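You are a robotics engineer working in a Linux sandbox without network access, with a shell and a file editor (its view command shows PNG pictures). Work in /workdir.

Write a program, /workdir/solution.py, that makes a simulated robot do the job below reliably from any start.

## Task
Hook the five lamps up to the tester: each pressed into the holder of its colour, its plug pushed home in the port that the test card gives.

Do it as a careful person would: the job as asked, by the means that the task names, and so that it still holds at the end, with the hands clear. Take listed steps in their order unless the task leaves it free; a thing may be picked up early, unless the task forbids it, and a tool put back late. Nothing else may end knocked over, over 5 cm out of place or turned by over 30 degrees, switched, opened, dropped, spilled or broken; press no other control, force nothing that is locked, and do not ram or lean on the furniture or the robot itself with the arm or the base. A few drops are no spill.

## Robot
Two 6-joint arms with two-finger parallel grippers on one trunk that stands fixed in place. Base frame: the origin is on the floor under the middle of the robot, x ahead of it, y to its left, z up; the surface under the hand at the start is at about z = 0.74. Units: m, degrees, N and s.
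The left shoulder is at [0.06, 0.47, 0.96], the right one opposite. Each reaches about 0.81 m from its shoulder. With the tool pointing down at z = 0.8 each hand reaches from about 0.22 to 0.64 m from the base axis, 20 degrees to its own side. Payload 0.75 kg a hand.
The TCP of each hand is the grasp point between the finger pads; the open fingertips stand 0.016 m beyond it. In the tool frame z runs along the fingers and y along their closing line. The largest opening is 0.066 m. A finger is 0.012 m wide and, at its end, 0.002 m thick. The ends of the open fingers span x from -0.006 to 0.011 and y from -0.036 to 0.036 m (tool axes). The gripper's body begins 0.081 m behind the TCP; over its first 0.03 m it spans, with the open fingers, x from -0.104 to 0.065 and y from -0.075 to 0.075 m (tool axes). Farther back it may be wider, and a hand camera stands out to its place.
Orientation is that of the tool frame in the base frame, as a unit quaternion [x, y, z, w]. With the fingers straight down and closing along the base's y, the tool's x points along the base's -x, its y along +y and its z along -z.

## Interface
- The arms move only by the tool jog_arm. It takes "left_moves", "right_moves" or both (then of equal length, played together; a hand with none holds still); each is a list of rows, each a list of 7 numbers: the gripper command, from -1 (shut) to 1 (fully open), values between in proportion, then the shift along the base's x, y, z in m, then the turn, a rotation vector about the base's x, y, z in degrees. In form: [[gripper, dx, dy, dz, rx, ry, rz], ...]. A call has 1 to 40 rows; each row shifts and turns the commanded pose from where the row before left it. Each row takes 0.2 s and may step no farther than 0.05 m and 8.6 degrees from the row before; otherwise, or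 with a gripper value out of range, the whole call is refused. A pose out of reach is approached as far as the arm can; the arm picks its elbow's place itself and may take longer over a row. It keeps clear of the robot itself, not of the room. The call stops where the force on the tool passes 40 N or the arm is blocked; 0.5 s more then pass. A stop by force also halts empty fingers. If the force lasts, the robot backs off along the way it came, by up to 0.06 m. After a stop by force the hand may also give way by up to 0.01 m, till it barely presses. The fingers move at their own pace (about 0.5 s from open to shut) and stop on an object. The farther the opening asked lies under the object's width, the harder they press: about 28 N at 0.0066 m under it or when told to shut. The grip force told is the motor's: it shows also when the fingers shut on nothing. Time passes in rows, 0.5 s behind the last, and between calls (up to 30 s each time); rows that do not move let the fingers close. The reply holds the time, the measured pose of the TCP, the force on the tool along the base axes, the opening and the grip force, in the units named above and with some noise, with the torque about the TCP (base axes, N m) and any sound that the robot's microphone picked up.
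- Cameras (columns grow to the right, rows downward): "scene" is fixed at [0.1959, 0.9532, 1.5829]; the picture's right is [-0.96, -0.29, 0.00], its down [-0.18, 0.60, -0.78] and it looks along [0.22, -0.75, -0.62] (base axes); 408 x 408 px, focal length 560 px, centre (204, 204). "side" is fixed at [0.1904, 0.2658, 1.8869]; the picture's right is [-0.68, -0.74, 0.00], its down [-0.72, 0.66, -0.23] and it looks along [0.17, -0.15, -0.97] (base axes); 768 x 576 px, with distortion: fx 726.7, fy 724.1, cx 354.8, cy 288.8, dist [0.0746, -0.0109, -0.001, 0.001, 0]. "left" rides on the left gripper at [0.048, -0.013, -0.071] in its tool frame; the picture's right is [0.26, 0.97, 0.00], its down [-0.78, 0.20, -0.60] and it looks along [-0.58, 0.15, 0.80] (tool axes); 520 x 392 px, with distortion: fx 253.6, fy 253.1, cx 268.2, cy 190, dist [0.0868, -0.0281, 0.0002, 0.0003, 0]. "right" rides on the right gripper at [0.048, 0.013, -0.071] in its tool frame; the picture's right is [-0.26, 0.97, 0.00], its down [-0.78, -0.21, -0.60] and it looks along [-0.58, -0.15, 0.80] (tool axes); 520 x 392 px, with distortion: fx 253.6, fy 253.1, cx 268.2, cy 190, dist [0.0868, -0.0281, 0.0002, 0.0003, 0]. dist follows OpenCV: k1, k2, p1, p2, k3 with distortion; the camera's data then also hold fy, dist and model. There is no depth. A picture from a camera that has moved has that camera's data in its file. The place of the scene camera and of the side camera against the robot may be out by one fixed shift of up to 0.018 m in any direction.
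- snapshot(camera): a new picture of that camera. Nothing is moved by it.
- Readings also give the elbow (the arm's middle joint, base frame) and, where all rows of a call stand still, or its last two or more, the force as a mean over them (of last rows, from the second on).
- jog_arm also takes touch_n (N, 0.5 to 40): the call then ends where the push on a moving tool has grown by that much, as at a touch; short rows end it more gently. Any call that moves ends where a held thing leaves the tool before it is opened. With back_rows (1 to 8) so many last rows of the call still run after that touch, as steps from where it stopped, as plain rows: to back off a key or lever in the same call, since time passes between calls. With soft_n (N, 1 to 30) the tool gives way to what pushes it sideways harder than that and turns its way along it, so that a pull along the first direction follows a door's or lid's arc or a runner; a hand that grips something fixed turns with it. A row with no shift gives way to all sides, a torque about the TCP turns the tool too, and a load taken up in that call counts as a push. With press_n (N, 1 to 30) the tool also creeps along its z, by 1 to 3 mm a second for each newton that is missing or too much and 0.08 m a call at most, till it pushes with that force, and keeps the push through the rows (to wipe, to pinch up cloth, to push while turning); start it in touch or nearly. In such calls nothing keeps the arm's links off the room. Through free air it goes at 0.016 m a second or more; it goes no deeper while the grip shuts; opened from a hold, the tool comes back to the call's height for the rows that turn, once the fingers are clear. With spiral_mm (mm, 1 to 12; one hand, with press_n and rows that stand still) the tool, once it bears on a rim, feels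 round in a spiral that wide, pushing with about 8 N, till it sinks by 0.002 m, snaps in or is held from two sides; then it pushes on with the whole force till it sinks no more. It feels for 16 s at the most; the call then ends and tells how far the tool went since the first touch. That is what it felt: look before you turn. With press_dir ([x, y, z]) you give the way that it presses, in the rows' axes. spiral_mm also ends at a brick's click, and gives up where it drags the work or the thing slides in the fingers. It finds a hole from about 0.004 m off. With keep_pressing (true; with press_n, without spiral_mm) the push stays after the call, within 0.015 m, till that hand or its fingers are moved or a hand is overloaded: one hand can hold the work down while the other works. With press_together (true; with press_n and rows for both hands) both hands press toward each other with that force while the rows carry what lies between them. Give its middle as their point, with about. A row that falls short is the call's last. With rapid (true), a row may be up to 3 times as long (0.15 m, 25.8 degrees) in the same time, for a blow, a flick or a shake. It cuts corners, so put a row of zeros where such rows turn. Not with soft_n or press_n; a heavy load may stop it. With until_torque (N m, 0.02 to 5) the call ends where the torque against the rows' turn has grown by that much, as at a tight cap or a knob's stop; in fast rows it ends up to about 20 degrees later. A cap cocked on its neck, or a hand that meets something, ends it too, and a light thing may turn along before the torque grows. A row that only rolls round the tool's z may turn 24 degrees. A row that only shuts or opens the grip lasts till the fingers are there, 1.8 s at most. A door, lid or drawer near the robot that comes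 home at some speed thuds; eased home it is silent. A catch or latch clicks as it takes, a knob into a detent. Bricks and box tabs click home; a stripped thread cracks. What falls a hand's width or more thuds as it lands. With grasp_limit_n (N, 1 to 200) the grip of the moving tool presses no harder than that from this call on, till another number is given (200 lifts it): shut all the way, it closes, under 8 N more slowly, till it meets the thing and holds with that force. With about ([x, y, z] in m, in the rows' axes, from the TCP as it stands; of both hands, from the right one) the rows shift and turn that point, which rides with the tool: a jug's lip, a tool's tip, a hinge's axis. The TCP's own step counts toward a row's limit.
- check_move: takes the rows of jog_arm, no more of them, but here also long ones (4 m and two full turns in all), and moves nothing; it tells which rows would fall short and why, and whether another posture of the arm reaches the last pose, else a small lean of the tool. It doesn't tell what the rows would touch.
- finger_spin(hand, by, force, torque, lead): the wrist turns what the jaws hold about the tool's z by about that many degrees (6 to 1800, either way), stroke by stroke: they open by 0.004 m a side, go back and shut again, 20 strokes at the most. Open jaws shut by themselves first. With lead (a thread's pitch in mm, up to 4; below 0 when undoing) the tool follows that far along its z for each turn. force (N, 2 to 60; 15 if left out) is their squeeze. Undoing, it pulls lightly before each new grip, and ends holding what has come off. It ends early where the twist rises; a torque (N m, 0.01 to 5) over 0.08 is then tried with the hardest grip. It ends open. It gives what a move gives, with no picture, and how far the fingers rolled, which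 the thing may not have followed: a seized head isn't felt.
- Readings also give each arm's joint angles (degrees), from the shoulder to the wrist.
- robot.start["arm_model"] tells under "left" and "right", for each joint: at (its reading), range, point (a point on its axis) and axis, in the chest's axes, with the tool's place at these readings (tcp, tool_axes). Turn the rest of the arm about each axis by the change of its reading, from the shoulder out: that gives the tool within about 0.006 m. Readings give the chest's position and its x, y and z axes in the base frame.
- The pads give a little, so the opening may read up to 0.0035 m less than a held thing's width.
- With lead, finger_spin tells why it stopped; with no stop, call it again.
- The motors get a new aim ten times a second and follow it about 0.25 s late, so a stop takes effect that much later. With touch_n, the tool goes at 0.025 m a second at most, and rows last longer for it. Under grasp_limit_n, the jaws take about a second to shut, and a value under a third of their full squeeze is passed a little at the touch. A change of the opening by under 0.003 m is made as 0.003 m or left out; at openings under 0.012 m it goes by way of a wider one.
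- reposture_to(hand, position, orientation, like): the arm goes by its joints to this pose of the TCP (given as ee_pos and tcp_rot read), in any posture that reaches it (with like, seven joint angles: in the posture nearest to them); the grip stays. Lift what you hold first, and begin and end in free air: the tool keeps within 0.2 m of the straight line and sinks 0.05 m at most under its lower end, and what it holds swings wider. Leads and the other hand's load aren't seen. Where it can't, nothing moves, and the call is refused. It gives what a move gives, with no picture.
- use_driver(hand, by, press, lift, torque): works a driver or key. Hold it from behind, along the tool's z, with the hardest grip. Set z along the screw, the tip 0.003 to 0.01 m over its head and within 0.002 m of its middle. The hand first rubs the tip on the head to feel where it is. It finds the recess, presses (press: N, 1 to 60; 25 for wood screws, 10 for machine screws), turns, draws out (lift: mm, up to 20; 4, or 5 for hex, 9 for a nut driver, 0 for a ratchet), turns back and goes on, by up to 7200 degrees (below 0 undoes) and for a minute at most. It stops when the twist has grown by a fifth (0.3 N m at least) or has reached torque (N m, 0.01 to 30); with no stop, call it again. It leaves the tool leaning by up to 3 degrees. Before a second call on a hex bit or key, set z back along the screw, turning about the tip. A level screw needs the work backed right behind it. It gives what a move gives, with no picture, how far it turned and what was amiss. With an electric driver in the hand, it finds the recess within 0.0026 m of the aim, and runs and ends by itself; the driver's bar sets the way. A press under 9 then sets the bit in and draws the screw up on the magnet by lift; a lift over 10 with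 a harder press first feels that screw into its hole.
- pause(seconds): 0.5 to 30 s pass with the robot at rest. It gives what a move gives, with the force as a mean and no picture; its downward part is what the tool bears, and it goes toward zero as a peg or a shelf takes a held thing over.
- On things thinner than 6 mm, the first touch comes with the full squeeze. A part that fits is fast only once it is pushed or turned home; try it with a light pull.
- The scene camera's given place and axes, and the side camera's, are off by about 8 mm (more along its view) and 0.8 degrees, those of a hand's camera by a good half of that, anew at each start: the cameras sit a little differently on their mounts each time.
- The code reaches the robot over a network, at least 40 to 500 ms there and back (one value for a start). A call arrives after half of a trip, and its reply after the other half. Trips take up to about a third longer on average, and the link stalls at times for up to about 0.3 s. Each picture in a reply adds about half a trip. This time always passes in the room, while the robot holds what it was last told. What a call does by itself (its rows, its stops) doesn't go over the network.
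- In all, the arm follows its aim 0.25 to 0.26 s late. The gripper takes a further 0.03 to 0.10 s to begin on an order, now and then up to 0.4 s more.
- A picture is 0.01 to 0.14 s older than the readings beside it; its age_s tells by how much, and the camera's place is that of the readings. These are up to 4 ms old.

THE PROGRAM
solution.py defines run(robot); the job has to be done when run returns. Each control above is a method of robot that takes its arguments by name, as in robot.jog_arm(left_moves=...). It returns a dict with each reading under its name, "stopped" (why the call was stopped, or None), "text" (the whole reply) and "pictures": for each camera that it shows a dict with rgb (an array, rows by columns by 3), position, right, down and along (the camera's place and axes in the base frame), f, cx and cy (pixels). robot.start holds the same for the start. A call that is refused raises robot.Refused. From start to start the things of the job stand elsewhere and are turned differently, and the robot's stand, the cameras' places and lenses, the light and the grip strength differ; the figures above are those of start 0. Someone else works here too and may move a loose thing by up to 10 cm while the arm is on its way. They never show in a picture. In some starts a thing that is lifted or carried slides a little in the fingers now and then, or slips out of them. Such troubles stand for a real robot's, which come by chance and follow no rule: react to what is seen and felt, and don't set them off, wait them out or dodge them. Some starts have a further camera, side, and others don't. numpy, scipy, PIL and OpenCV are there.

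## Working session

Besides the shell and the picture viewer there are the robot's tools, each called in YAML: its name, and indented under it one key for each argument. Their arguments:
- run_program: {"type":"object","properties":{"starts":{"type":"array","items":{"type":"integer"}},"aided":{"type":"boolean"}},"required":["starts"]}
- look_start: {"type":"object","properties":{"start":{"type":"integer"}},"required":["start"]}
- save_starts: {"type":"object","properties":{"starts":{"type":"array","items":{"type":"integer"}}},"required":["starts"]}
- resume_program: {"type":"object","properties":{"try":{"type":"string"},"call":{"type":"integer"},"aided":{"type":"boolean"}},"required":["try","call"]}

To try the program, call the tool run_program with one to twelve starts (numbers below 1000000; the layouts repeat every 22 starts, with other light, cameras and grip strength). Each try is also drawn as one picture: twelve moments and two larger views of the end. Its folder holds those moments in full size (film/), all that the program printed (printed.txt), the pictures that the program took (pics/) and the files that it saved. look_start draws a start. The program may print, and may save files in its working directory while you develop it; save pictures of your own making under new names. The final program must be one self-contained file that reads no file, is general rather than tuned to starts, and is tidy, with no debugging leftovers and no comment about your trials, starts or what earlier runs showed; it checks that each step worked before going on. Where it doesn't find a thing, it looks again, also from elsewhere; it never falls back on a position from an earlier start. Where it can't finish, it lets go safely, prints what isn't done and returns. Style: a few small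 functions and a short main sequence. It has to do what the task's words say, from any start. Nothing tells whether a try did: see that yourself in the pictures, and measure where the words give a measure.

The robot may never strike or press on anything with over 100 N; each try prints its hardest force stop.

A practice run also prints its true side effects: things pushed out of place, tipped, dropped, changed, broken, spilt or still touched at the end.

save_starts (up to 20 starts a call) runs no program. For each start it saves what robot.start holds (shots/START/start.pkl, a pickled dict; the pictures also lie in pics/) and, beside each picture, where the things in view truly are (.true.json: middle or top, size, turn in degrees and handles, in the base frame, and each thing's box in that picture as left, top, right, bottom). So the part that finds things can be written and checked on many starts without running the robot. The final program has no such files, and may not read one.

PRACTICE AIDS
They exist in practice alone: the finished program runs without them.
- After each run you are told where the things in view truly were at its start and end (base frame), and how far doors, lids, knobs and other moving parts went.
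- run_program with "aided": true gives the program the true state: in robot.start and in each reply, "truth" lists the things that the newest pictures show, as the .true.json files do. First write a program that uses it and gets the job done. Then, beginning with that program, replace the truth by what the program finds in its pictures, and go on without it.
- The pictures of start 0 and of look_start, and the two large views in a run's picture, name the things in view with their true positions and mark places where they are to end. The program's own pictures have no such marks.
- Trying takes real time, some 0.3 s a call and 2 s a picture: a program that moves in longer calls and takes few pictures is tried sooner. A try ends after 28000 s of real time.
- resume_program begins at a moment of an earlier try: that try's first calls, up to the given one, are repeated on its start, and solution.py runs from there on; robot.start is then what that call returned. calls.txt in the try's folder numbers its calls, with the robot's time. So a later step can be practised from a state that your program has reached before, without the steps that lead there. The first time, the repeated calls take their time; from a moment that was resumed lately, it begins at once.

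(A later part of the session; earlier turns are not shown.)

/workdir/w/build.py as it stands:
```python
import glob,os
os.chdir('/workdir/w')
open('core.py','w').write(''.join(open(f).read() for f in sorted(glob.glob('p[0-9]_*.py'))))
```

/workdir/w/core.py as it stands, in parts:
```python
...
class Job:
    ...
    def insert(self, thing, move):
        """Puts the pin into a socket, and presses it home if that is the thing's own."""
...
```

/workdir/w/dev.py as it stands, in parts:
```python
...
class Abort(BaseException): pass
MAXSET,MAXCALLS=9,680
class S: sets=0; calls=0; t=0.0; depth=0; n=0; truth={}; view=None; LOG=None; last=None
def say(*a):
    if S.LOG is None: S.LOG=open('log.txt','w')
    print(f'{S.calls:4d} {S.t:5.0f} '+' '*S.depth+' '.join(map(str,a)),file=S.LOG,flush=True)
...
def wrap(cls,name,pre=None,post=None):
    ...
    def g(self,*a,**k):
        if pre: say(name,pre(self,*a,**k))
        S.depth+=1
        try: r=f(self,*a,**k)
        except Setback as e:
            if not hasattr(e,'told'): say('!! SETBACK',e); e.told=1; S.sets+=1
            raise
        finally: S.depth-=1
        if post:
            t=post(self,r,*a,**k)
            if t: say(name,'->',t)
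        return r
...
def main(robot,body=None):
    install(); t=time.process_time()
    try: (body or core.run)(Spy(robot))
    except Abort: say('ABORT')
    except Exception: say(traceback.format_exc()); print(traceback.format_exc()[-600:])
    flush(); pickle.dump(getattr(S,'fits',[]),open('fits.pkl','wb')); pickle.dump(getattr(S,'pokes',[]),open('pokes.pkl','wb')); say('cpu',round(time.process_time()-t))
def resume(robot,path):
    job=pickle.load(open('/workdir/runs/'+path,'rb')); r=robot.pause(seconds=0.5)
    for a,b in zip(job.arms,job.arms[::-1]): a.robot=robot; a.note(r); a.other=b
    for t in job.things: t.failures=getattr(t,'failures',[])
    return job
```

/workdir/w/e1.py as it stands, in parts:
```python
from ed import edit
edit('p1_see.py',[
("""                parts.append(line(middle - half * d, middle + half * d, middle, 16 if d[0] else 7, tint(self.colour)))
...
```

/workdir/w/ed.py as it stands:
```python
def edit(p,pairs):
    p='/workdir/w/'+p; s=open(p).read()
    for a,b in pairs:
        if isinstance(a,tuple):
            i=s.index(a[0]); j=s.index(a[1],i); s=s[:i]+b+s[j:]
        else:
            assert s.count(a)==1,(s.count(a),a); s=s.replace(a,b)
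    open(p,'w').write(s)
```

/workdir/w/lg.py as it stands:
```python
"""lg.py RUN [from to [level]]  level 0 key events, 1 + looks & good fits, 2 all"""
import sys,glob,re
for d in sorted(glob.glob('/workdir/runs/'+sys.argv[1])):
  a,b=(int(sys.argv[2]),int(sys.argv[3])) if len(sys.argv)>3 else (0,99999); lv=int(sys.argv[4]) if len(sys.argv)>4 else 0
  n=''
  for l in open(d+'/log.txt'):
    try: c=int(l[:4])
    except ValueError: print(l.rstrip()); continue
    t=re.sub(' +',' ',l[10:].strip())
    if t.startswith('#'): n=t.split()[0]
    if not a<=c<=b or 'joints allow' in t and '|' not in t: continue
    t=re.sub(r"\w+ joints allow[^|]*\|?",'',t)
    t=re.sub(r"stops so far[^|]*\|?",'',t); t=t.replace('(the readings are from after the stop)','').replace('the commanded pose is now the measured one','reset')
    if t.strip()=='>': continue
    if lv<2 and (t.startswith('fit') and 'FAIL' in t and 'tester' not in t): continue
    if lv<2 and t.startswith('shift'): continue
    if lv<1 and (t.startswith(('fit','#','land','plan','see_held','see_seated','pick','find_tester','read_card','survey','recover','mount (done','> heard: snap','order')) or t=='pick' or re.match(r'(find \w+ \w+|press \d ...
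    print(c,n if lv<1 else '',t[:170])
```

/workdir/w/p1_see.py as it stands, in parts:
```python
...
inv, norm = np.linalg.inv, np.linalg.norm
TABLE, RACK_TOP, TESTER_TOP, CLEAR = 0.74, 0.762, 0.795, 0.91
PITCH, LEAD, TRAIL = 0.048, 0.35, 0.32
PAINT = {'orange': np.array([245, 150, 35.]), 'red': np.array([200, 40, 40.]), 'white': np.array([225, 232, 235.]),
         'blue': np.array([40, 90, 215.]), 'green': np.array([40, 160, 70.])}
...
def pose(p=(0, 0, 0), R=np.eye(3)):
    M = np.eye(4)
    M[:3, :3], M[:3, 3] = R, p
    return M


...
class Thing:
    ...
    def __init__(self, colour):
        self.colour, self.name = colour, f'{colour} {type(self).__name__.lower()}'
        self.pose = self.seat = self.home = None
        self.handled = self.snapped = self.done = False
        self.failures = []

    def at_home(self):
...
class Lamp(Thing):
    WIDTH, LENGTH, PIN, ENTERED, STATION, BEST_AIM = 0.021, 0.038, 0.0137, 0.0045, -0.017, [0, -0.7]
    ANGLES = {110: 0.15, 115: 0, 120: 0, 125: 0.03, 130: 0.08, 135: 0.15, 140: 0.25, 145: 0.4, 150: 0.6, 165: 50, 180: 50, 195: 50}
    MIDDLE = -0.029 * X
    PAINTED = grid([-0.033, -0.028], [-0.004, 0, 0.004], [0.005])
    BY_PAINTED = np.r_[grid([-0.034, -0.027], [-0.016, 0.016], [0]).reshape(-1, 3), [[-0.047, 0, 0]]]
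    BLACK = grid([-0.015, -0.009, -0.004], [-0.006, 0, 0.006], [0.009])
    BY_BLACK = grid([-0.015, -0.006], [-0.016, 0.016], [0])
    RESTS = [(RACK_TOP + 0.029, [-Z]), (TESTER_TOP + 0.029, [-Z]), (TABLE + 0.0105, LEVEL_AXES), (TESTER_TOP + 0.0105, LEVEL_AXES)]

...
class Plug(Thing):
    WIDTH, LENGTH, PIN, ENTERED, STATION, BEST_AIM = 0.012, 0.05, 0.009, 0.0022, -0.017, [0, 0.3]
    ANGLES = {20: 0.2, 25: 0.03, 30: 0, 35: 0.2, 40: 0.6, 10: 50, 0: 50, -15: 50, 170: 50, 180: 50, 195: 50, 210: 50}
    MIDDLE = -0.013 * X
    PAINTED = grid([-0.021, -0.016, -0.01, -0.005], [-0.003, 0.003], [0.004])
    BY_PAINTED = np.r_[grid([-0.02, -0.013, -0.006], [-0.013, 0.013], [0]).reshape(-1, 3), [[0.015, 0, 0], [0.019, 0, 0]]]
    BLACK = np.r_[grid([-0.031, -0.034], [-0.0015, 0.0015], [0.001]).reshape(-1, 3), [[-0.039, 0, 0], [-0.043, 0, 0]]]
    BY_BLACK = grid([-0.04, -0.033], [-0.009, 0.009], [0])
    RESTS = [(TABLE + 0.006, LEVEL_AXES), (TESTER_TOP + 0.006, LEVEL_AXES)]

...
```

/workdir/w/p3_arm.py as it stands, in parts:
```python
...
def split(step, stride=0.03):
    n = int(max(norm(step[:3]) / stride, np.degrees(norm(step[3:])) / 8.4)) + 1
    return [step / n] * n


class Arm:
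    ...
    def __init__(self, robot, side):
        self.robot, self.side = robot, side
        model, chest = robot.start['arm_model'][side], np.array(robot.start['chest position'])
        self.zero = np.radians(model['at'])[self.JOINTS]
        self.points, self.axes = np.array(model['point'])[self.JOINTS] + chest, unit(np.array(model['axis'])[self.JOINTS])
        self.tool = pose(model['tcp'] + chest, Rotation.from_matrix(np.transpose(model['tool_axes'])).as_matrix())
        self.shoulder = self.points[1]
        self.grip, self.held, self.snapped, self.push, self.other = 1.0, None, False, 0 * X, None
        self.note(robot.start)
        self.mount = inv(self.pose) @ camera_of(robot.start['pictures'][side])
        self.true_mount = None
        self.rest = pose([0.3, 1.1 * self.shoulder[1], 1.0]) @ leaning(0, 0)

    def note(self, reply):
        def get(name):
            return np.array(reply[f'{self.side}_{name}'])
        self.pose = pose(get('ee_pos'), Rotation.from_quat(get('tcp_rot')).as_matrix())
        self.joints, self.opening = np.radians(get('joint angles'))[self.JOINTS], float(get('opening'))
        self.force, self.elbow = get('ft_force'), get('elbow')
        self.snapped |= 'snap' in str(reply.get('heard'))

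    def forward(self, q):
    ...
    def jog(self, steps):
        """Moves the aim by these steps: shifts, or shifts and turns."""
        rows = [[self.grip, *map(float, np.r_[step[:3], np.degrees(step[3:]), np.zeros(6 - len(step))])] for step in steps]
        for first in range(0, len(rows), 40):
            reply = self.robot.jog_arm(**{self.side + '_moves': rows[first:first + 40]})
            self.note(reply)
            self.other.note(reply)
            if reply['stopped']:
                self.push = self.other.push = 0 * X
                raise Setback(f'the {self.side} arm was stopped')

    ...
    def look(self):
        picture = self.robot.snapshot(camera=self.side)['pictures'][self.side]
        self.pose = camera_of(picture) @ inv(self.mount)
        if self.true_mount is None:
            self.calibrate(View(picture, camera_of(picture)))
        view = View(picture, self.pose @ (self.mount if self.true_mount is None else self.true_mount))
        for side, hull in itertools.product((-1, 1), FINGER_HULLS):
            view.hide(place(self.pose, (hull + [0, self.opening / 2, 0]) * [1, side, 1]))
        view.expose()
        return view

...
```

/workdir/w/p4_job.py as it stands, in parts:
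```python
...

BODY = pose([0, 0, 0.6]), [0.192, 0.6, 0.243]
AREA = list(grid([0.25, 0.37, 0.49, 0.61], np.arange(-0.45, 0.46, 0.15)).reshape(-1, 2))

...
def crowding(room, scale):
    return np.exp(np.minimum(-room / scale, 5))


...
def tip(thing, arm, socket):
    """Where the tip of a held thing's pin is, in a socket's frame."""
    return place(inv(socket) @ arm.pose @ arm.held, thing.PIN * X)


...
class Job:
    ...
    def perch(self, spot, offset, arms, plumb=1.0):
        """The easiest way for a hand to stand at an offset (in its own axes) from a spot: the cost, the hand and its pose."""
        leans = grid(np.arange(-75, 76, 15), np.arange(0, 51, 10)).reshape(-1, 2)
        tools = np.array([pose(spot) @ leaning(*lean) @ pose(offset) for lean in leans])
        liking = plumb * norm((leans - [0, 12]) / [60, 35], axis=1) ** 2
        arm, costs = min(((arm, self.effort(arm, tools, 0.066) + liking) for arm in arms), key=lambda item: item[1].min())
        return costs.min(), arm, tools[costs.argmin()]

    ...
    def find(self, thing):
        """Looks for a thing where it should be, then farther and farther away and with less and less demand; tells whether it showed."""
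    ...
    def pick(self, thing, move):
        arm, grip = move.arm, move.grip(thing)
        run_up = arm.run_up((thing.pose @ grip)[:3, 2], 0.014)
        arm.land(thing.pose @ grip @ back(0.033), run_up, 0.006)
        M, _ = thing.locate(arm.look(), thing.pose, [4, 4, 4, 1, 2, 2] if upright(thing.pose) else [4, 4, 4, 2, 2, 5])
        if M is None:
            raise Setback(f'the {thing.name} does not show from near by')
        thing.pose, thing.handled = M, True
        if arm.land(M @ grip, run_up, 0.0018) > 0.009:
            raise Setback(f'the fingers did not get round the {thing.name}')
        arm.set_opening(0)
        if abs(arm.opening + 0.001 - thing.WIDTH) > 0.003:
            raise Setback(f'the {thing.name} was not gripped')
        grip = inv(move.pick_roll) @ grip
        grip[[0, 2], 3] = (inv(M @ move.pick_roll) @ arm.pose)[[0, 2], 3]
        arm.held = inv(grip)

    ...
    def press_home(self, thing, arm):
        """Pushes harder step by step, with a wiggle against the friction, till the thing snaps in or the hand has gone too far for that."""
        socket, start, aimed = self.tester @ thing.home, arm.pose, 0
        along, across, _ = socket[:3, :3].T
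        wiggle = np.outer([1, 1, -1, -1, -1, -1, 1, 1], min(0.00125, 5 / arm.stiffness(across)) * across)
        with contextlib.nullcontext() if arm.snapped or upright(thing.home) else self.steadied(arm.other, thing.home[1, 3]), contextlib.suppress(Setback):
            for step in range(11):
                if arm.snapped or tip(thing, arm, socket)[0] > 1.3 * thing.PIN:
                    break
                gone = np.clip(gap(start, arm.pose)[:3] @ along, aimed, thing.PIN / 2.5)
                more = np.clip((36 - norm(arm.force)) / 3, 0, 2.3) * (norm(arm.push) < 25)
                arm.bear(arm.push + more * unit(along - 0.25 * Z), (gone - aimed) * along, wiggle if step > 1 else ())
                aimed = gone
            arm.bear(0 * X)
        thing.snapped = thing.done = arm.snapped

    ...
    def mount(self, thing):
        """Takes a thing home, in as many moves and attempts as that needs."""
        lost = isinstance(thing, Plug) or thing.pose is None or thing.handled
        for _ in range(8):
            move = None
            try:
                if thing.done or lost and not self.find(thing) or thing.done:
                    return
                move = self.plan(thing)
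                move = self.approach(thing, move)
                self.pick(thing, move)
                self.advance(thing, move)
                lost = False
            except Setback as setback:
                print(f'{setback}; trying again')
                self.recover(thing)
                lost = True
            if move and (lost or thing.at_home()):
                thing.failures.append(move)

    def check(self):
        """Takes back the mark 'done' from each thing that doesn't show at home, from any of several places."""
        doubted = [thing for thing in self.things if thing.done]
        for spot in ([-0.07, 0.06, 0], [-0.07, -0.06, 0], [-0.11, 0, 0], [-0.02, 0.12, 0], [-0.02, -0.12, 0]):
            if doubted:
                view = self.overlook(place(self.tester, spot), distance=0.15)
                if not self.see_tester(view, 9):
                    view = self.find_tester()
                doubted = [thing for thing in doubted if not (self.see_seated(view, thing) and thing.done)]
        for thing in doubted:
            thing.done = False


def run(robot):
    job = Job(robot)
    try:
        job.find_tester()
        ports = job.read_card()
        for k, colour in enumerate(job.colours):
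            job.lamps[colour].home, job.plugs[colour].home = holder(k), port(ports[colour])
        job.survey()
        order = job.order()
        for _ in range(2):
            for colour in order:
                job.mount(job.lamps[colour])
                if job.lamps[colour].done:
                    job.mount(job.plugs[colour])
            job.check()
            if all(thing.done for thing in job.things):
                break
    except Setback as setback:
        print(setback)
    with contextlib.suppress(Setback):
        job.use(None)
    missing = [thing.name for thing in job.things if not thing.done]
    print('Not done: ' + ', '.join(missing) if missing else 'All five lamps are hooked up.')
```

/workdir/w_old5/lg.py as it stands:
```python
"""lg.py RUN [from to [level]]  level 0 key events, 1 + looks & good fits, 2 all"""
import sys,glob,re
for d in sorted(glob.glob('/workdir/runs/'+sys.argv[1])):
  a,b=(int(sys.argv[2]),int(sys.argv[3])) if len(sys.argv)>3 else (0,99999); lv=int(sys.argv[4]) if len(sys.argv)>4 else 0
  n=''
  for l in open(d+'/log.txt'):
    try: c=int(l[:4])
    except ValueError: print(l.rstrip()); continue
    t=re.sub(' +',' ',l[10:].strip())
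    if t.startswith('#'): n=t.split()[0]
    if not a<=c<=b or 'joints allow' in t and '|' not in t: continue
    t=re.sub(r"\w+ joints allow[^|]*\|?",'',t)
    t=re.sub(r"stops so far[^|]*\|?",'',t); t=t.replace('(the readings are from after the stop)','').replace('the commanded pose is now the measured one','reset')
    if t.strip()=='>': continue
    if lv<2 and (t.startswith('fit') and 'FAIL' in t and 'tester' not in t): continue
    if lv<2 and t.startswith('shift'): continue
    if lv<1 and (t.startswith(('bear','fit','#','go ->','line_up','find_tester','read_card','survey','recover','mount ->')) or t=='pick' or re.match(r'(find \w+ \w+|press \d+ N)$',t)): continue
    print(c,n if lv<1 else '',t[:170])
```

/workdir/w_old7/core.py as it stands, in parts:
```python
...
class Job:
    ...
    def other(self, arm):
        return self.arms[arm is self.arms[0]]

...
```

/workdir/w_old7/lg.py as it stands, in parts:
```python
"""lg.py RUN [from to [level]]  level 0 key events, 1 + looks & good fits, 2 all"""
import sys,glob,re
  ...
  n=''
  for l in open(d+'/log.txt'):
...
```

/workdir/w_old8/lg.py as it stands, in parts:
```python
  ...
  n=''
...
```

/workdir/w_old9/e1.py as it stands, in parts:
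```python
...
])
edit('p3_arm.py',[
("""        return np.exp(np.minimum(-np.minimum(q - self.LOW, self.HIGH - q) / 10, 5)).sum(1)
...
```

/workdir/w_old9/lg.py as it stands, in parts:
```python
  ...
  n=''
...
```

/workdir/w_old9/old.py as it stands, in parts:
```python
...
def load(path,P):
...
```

View /workdir/w/m2.png

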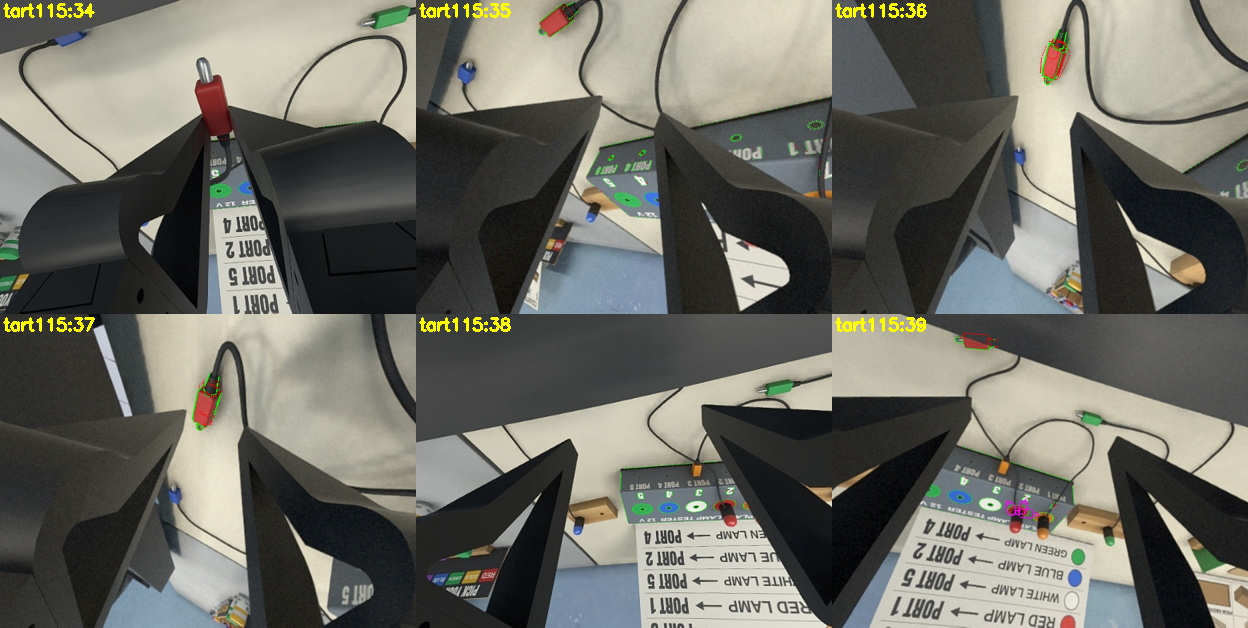

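```bash
cd /workdir/w && cat > e2.py <<'EOF'
from ed import edit
edit('p1_see.py',[
("    WIDTH, LENGTH, PIN, ENTERED, STATION, BEST_AIM = 0.021, 0.038,","    WIDTH, WIDEST, LENGTH, PIN, ENTERED, STATION, BEST_AIM = 0.021, 0.023, 0.038,"),
("    WIDTH, LENGTH, PIN, ENTERED, STATION, BEST_AIM = 0.012, 0.05,","    WIDTH, WIDEST, LENGTH, PIN, ENTERED, STATION, BEST_AIM = 0.012, 0.0165, 0.05,"),
("        self.failures = []\n","        self.proud, self.failures = 0, []\n"),
])
edit('p3_arm.py',[
("""        self.grip, self.held, self.snapped, self.push, self.other = 1.0, None, False, 0 * X, None
""","""        self.grip, self.held, self.snaps, self.push, self.other = 1.0, None, 0, 0 * X, None
"""),
("""        self.force, self.elbow = get('ft_force'), get('elbow')
        self.snapped |= 'snap' in str(reply.get('heard'))
""","""        self.force, self.elbow, self.time = get('ft_force'), get('elbow'), reply['time']

    def listen(self, reply):
        \"\"\"Counts the things that have snapped into a socket, less those that have popped out again.\"\"\"
        heard = str(reply.get('heard'))
        self.snaps = self.other.snaps = self.snaps + heard.count('snap') - heard.count('pop')
        return reply
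"""),
("            reply = self.robot.jog_arm(**{self.side + '_moves': rows[first:first + 40]})","            reply = self.listen(self.robot.jog_arm(**{self.side + '_moves': rows[first:first + 40]}))"),
("        picture = self.robot.snapshot(camera=self.side)['pictures'][self.side]","        picture = self.listen(self.robot.snapshot(camera=self.side))['pictures'][self.side]"),
])
EOF
grep -n "snapped" p*.py; python3 - <<'EOF'
import pickle
d=pickle.load(open('/workdir/shots/0/start.pkl','rb')); print(list(d.keys()))
EOF
```

```text
p1_see.py:344:        self.handled = self.snapped = self.done = False
p3_arm.py:27:        self.grip, self.held, self.snapped, self.push, self.other = 1.0, None, False, 0 * X, None
p3_arm.py:39:        self.snapped |= 'snap' in str(reply.get('heard'))
p4_job.py:223:            thing.pose, thing.done = M, thing.snapped and abs((inv(seat) @ M)[0, 3]) < 0.004
p4_job.py:253:            thing.pose, thing.seat, thing.snapped = M, None, False
p4_job.py:479:        with contextlib.nullcontext() if arm.snapped or upright(thing.home) else self.steadied(arm.other, thing.home[1, 3]), contextlib.suppress(Setback):
p4_job.py:481:                if arm.snapped or tip(thing, arm, socket)[0] > 1.3 * thing.PIN:
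p4_job.py:488:        thing.snapped = thing.done = arm.snapped
p4_job.py:516:            arm.snapped = entered = False
p4_job.py:536:            move.arm.snapped = False
['stopped', 'text', 'time', 'left_ee_pos', 'left_tcp_rot', 'left_ft_force', 'left_torque', 'left_opening', 'left_grasp_force', 'left_joint angles', 'left_elbow', 'right_ee_pos', 'right_tcp_rot', 'right_ft_force', 'right_torque', 'right_opening', 'right_grasp_force', 'right_joint angles', 'right_elbow', 'chest position', 'chest axes', 'pictures', 'arm_model']
```

```bash
cd /workdir/w && cat > e2.py <<'EOF'
from ed import edit
edit('p1_see.py',[
("    WIDTH, LENGTH, PIN, ENTERED, STATION, BEST_AIM = 0.021, 0.038,","    WIDTH, WIDEST, LENGTH, PIN, ENTERED, STATION, BEST_AIM = 0.021, 0.023, 0.038,"),
("    WIDTH, LENGTH, PIN, ENTERED, STATION, BEST_AIM = 0.012, 0.05,","    WIDTH, WIDEST, LENGTH, PIN, ENTERED, STATION, BEST_AIM = 0.012, 0.0165, 0.05,"),
("        self.failures = []\n","        self.proud, self.failures = 0, []\n"),
("PITCH, LEAD, TRAIL = 0.048, 0.35, 0.32\n","PITCH, LEAD, TRAIL, PATIENCE = 0.048, 0.35, 0.32, 3600\n"),
])
edit('p3_arm.py',[
("""        self.grip, self.held, self.snapped, self.push, self.other = 1.0, None, False, 0 * X, None
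""","""        self.grip, self.held, self.push, self.other = 1.0, None, 0 * X, None
        self.snapped, self.snaps = False, 0
"""),
("""        self.force, self.elbow = get('ft_force'), get('elbow')
        self.snapped |= 'snap' in str(reply.get('heard'))
""","""        self.force, self.elbow, self.time = get('ft_force'), get('elbow'), reply['time']

    def listen(self, reply):
        \"\"\"Notes a snap, and counts the things that have snapped in less those that have popped out again.\"\"\"
        heard = str(reply.get('heard'))
        for arm in (self, self.other):
            arm.snapped |= 'snap' in heard
            arm.snaps += heard.count('snap') - heard.count('pop')
        return reply
"""),
("            reply = self.robot.jog_arm(**{self.side + '_moves': rows[first:first + 40]})","            reply = self.listen(self.robot.jog_arm(**{self.side + '_moves': rows[first:first + 40]}))"),
("        picture = self.robot.snapshot(camera=self.side)['pictures'][self.side]","        picture = self.listen(self.robot.snapshot(camera=self.side))['pictures'][self.side]"),
])
edit('p4_job.py',[
("        if abs(arm.opening + 0.001 - thing.WIDTH) > 0.003:","        if not thing.WIDTH - 0.004 < arm.opening < thing.WIDEST:"),
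("""        along, across, _ = socket[:3, :3].T
""","""        along, across, _ = socket[:3, :3].T
        deepest = max(1.3 * thing.PIN, tip(thing, arm, socket)[0] + 0.005)
"""),
("if arm.snapped or tip(thing, arm, socket)[0] > 1.3 * thing.PIN:","if arm.snapped or tip(thing, arm, socket)[0] > deepest:"),
("""            thing.pose, thing.done = M, thing.snapped and abs((inv(seat) @ M)[0, 3]) < 0.004
""","""            thing.pose, thing.proud = M, -(inv(seat) @ M)[0, 3]
            thing.done = thing.snapped and abs(thing.proud) < 0.004
"""),
("""        liking = plumb * norm((leans - [0, 12]) / [60, 35], axis=1) ** 2
""","""        sights = tools[:, :3, :3] @ (arms[0].mount[:3, 3] + offset)
        past_body = spot[0] + sights[:, 0] / sights[:, 2] * (CHEST_TOP - spot[2]) - CHEST_FRONT
        liking = plumb * norm((leans - [0, 12]) / [60, 35], axis=1) ** 2 + crowding(past_body - 0.008, 0.01)
"""),
("BODY = pose([0, 0, 0.6]), [0.192, 0.6, 0.243]\n","CHEST_FRONT, CHEST_TOP = 0.192, 0.843\nBODY = pose(), [CHEST_FRONT, 0.6, CHEST_TOP]\n"),
("                if thing.done or lost and not self.find(thing) or thing.done:","                if thing.done or self.arms[0].time > PATIENCE or lost and not self.find(thing) or thing.done:"),
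('''        """Takes back the mark 'done' from each thing that doesn't show at home, from any of several places."""''','''        """Takes back the mark 'done' from each thing that doesn't show at home from any of several places,
        and, if more were heard to pop out, from those that stand out the farthest."""'''),
("""        for thing in doubted:
            thing.done = False
""","""        for thing in doubted:
            thing.done = False
        for thing in sorted((thing for thing in self.things if thing.done), key=lambda thing: thing.proud)[self.arms[0].snaps:]:
            thing.done = thing.snapped = False
"""),
("        for _ in range(2):\n            for colour in order:","        for _ in range(5):\n            for colour in order:"),
])
edit('dev.py',[
("MAXSET,MAXCALLS=9,680","MAXSET,MAXCALLS=12,850"),
("    for t in job.things: t.failures=getattr(t,'failures',[])\n","    for t in job.things: t.failures=getattr(t,'failures',[]); t.proud=0\n    for a in job.arms: a.snaps=sum(t.done for t in job.things)\n"),
("say('!! SETBACK',e);","say('!! SETBACK',e,*([S.last['left_opening'],S.last['right_opening']] if 'gripped' in str(e) else []));"),
])
EOF
python3 e2.py && python3 build.py && python3 lint.py; grep -h "see_seated" ../runs/037*/log.txt | awk '{print $5,$6,$7}' | sed 's/\[//' | python3 -c "
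import sys,numpy as np
L=[l.split() for l in sys.stdin]
for k in ('lamp','plug'):
    v=np.array([float(l[2]) for l in L if l[1]==k and l[2]!='False']); print(k,len(v),np.percentile(v,[0,5,25,50,75,95,100]),sum(l[1]==k and l[2]=='False' for l in L))
"
```

```text
finger_model unused {'eye'}
read_digits unused {'middle'}
unknown attrs set()
never used set()
1362 lines, longest 190
lamp 79 [-5.8  -1.01  0.1   0.8   1.3   1.81  2.2 ] 26
plug 72 [-4.2   -1.17   0.375  0.7    0.9    2.045 19.   ] 6
```

```bash
cd /workdir/w && grep -n "not gripped\|=====" ../runs/037_start121/log.txt | grep -B1 "not gripped" | head; cat > ../solution.py <<'EOF'
import sys; sys.path.insert(0,'/workdir/w')
import dev
CASES={536:('037_start118/state_224.pkl','orange'),}
def body(robot):
    t=min(CASES,key=lambda t:abs(t-robot.start['time'])); job=dev.resume(robot,CASES[t][0]); job.mount(job.plugs[CASES[t][1]])
def run(robot): dev.main(robot,body)
EOF
```

```text
234: 140   384 mount =========== orange plug
280: 166   470   !! SETBACK the orange plug was not gripped
281: 166   470  PRINT the orange plug was not gripped; trying again
--
459: 322   824 mount =========== white plug
521: 348   908   !! SETBACK the white plug was not gripped
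522: 348   908  PRINT the white plug was not gripped; trying again
568: 361   959   !! SETBACK the white plug was not gripped
569: 361   959  PRINT the white plug was not gripped; trying again
```

resume_program:
  try: "037_start118"
  call: 224
  aided: true

```text
start 118: the program ran to its end; ended at 661 s after 56 calls; force stops 0; side effects: none; picture: runs/038_start118/film.png
truly, at the start (base frame, m): orange lamp lead middle [0.379, 0.06, 0.747]; orange plate lamp middle [0.515, 0.093, 0.774], turned -98.0 degrees; orange lamp plug middle [0.32, -0.083, 0.746], turned -99.0 degrees; red lamp lead middle [0.353, -0.274, 0.747]; red plate lamp middle [0.505, -0.306, 0.774], turned -92.0 degrees; red lamp plug middle [0.286, -0.151, 0.746], turned -99.0 degrees; white lamp lead middle [0.364, 0.217, 0.747]; white plate lamp middle [0.53, 0.202, 0.774], turned -98.0 degrees; white lamp plug middle [0.24, 0.15, 0.746], turned 55.0 degrees; blue lamp lead middle [0.337, -0.346, 0.747]; blue plate lamp middle [0.503, -0.36, 0.774], turned -92.0 degrees; blue lamp plug middle [0.227, -0.258, 0.746], turned 121.0 degrees; green lamp lead middle [0.368, 0.143, 0.747]; green plate lamp middle [0.522, 0.147, 0.774], turned -98.0 degrees; green lamp plug middle [0.28, 0.033, 0.746], turned -90.0 degrees; lamp rack middle [0.522, 0.147, 0.751], turned -98.0 degrees
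truly, at the end (base frame, m): orange lamp lead middle [0.391, -0.02, 0.778]; orange plate lamp middle [0.476, -0.013, 0.807], turned -103.0 degrees; orange lamp plug middle [0.401, -0.104, 0.765], turned 83.0 degrees; red lamp lead middle [0.357, -0.048, 0.763]; red plate lamp middle [0.473, -0.061, 0.807], turned -73.0 degrees; red lamp plug middle [0.408, -0.008, 0.766], turned -98.0 degrees; white lamp lead middle [0.362, 0.218, 0.747]; white plate lamp middle [0.528, 0.206, 0.774], turned -98.0 degrees; white lamp plug middle [0.24, 0.15, 0.746], turned -168.0 degrees; blue lamp lead middle [0.336, -0.346, 0.747]; blue plate lamp middle [0.502, -0.362, 0.774], turned -91.0 degrees; blue lamp plug middle [0.227, -0.258, 0.746], turned 143.0 degrees; green lamp lead middle [0.371, -0.126, 0.766]; green plate lamp middle [0.463, -0.205, 0.807], turned -131.0 degrees; green lamp plug middle [0.398, -0.152, 0.766], turned 86.0 degrees; lamp tester middle [0.469, -0.109, 0.768], turned -94.0 degrees
truly, parts that move: brown kit mailer right front ear turns from 90 (shut) to 0 (open) degrees: -0 at the start, -0 to -0 on the way, -0 at the end
```

```bash
cd /workdir/w; python3 lg.py 038_start118 0 999 1 | grep -v "fit \|brace" | cut -c1-150 | tail -32
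```

```text
5  #2 look left [324. 92. 847.] [54. 31. 87. 3. 66. 18.]
5  approach -> left cost 0.74 angle 180 rolls -180,-180 goal (-140,160,-49 h50 e0)
6  land -> off [3.2 -0.9 0.7 -0.1 -0.4 -0.1]
7  #3 look left [313. 105. 789.] [55. 32. 97. -0. 49. 21.]
8  land -> off [0.4 -0.3 -1.7 -0.0 -0.0 0.1]
9  pick -> opening 0.0108 off [-0.2 0.0 -1.5 0.0 0.0 0.0]
10  set_down
12  #4 look left [282. 47. 902.] [ 67. 25. 87. -12. 64. 71.]
14  land -> off [1.6 0.2 1.6 -0.7 -0.9 0.1]
14  set_down -> (318,31,746 h45 e0)
16  plan -> right cost 0.71 angle 25 rolls 0,0 goal (-56,0,-29 h0 e0)
19  #5 look right [282. -14. 849.] [ 68. 26. 100. -20. 32. 38.]
21  #6 look right [306. -1. 846.] [ 56. 32. 90. 26. 43. -60.]
21  approach -> right cost 0.63 angle 25 rolls 0,0 goal (-56,0,-29 h0 e0)
23  land -> off [-0.6 -0.3 0.6 0.6 -0.5 0.2]
24  #7 look right [312. 19. 789.] [ 57. 42. 83. 25. 41. -60.]
25  land -> off [0.4 -0.9 0.1 0.3 0.2 0.3]
26  pick -> opening 0.0156 off [1.6 0.0 -0.3 0.0 0.0 0.0]
30  #8 look right [ 402. -102. 905.] [ 56. 24. 92. -31. 52. 74.]
30  see_held -> [-0.3 0.2 2.0 -0.0 0.7 0.5]
32  #9 look right [ 379. -103. 824.] [ 59. 30. 99. -38. 42. 88.]
32  see_held -> [-0.4 0.3 2.2 -0.0 0.5 0.6]
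34  land -> off [0.0 0.1 0.3 0.9 -0.5 -0.2]
35  #10 look right [378. -97. 782.] [ 59. 36. 97. -39. 41. 88.]
35  see_held -> [-0.4 0.2 2.3 -0.0 0.2 0.5]
38  poke in (-0.6 0.2 0.2) (5.7 -0.5 -0.1) q37,96 slip -0,0
38  hold_down left y 0
40  #11 look left [402. 40. 950.] [53. 27. 76. -4. 58. 10.]
42  land -> off [1.9 -1.1 3.1 -0.6 0.3 -0.5]
51  > heard: snap
54  push SNAP 15.9N 5.7 6.3 6.9 7.9 9.6 11.7 (11.7 -0.1 -1.0) F [21 18 22 19 22]
56  cpu 15
```

```bash
cd /workdir/w && cat > ../solution.py <<'EOF'
import sys; sys.path.insert(0,'/workdir/w')
import dev
def run(robot): dev.main(robot)
EOF
cat ls.py; df -h /workdir | tail -1; du -sh ../runs
```

```text
"""ls.py RUN [from to]: one line per mount"""
import sys,glob,re
for d in sorted(glob.glob('/workdir/runs/'+sys.argv[1])):
  a,b=(int(sys.argv[2]),int(sys.argv[3])) if len(sys.argv)>3 else (0,99999); print('\n##',d[-11:],end=''); n=''; last=None
  for l in open(d+'/log.txt'):
    try: c=int(l[:4])
    except ValueError: print(l.rstrip()); continue
    t=re.sub(' +',' ',l[10:].strip()); o=None
    if t.startswith('#'): n=t.split()[0]
    if not a<=c<=b: continue
    w=t.split()
    if t.startswith('mount ='): o=f'\n{c}{n} {w[2]} {w[3]}:'
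    elif t.startswith('approach'): g=re.search(r'goal \((-?\d+),(-?\d+)',t); o=f"{w[2][0].upper()}{float(w[4]):.1f}/{w[6]}"+('>tab' if int(g[1])<-100 else f'>{3-round(int(g[2])/48)}')
    elif t.startswith('push'): o=w[1]+w[2][:-3]
    elif t.startswith('laid'): o='LAID'
    elif t.startswith('poke MISS'): o=n+'miss'
    elif 'stopped in' in t: o=n+'STOP'
    elif 'heard' in t and 'heard: snap' not in t: o=n+t[t.index('heard')+7:][:8].upper()
    elif 'NOT FOUND' in t: o='NOTFOUND'
    elif 'SETBACK' in t: o=n+'!'+' '.join(w[-3:])+';'
    elif 'out of reach' in t: o='body' if 'body' in t else 'reach'; o=None if last==o else o
    elif t.startswith(('check ->','cpu','Traceback','ABORT','PRINT Not','PRINT All')): o='\n'+str(c)+' '+t
    if o: print(o,end=' '); last=o
/dev/vda        252G  6.9G   75G   9% /
5.2G	../runs
```

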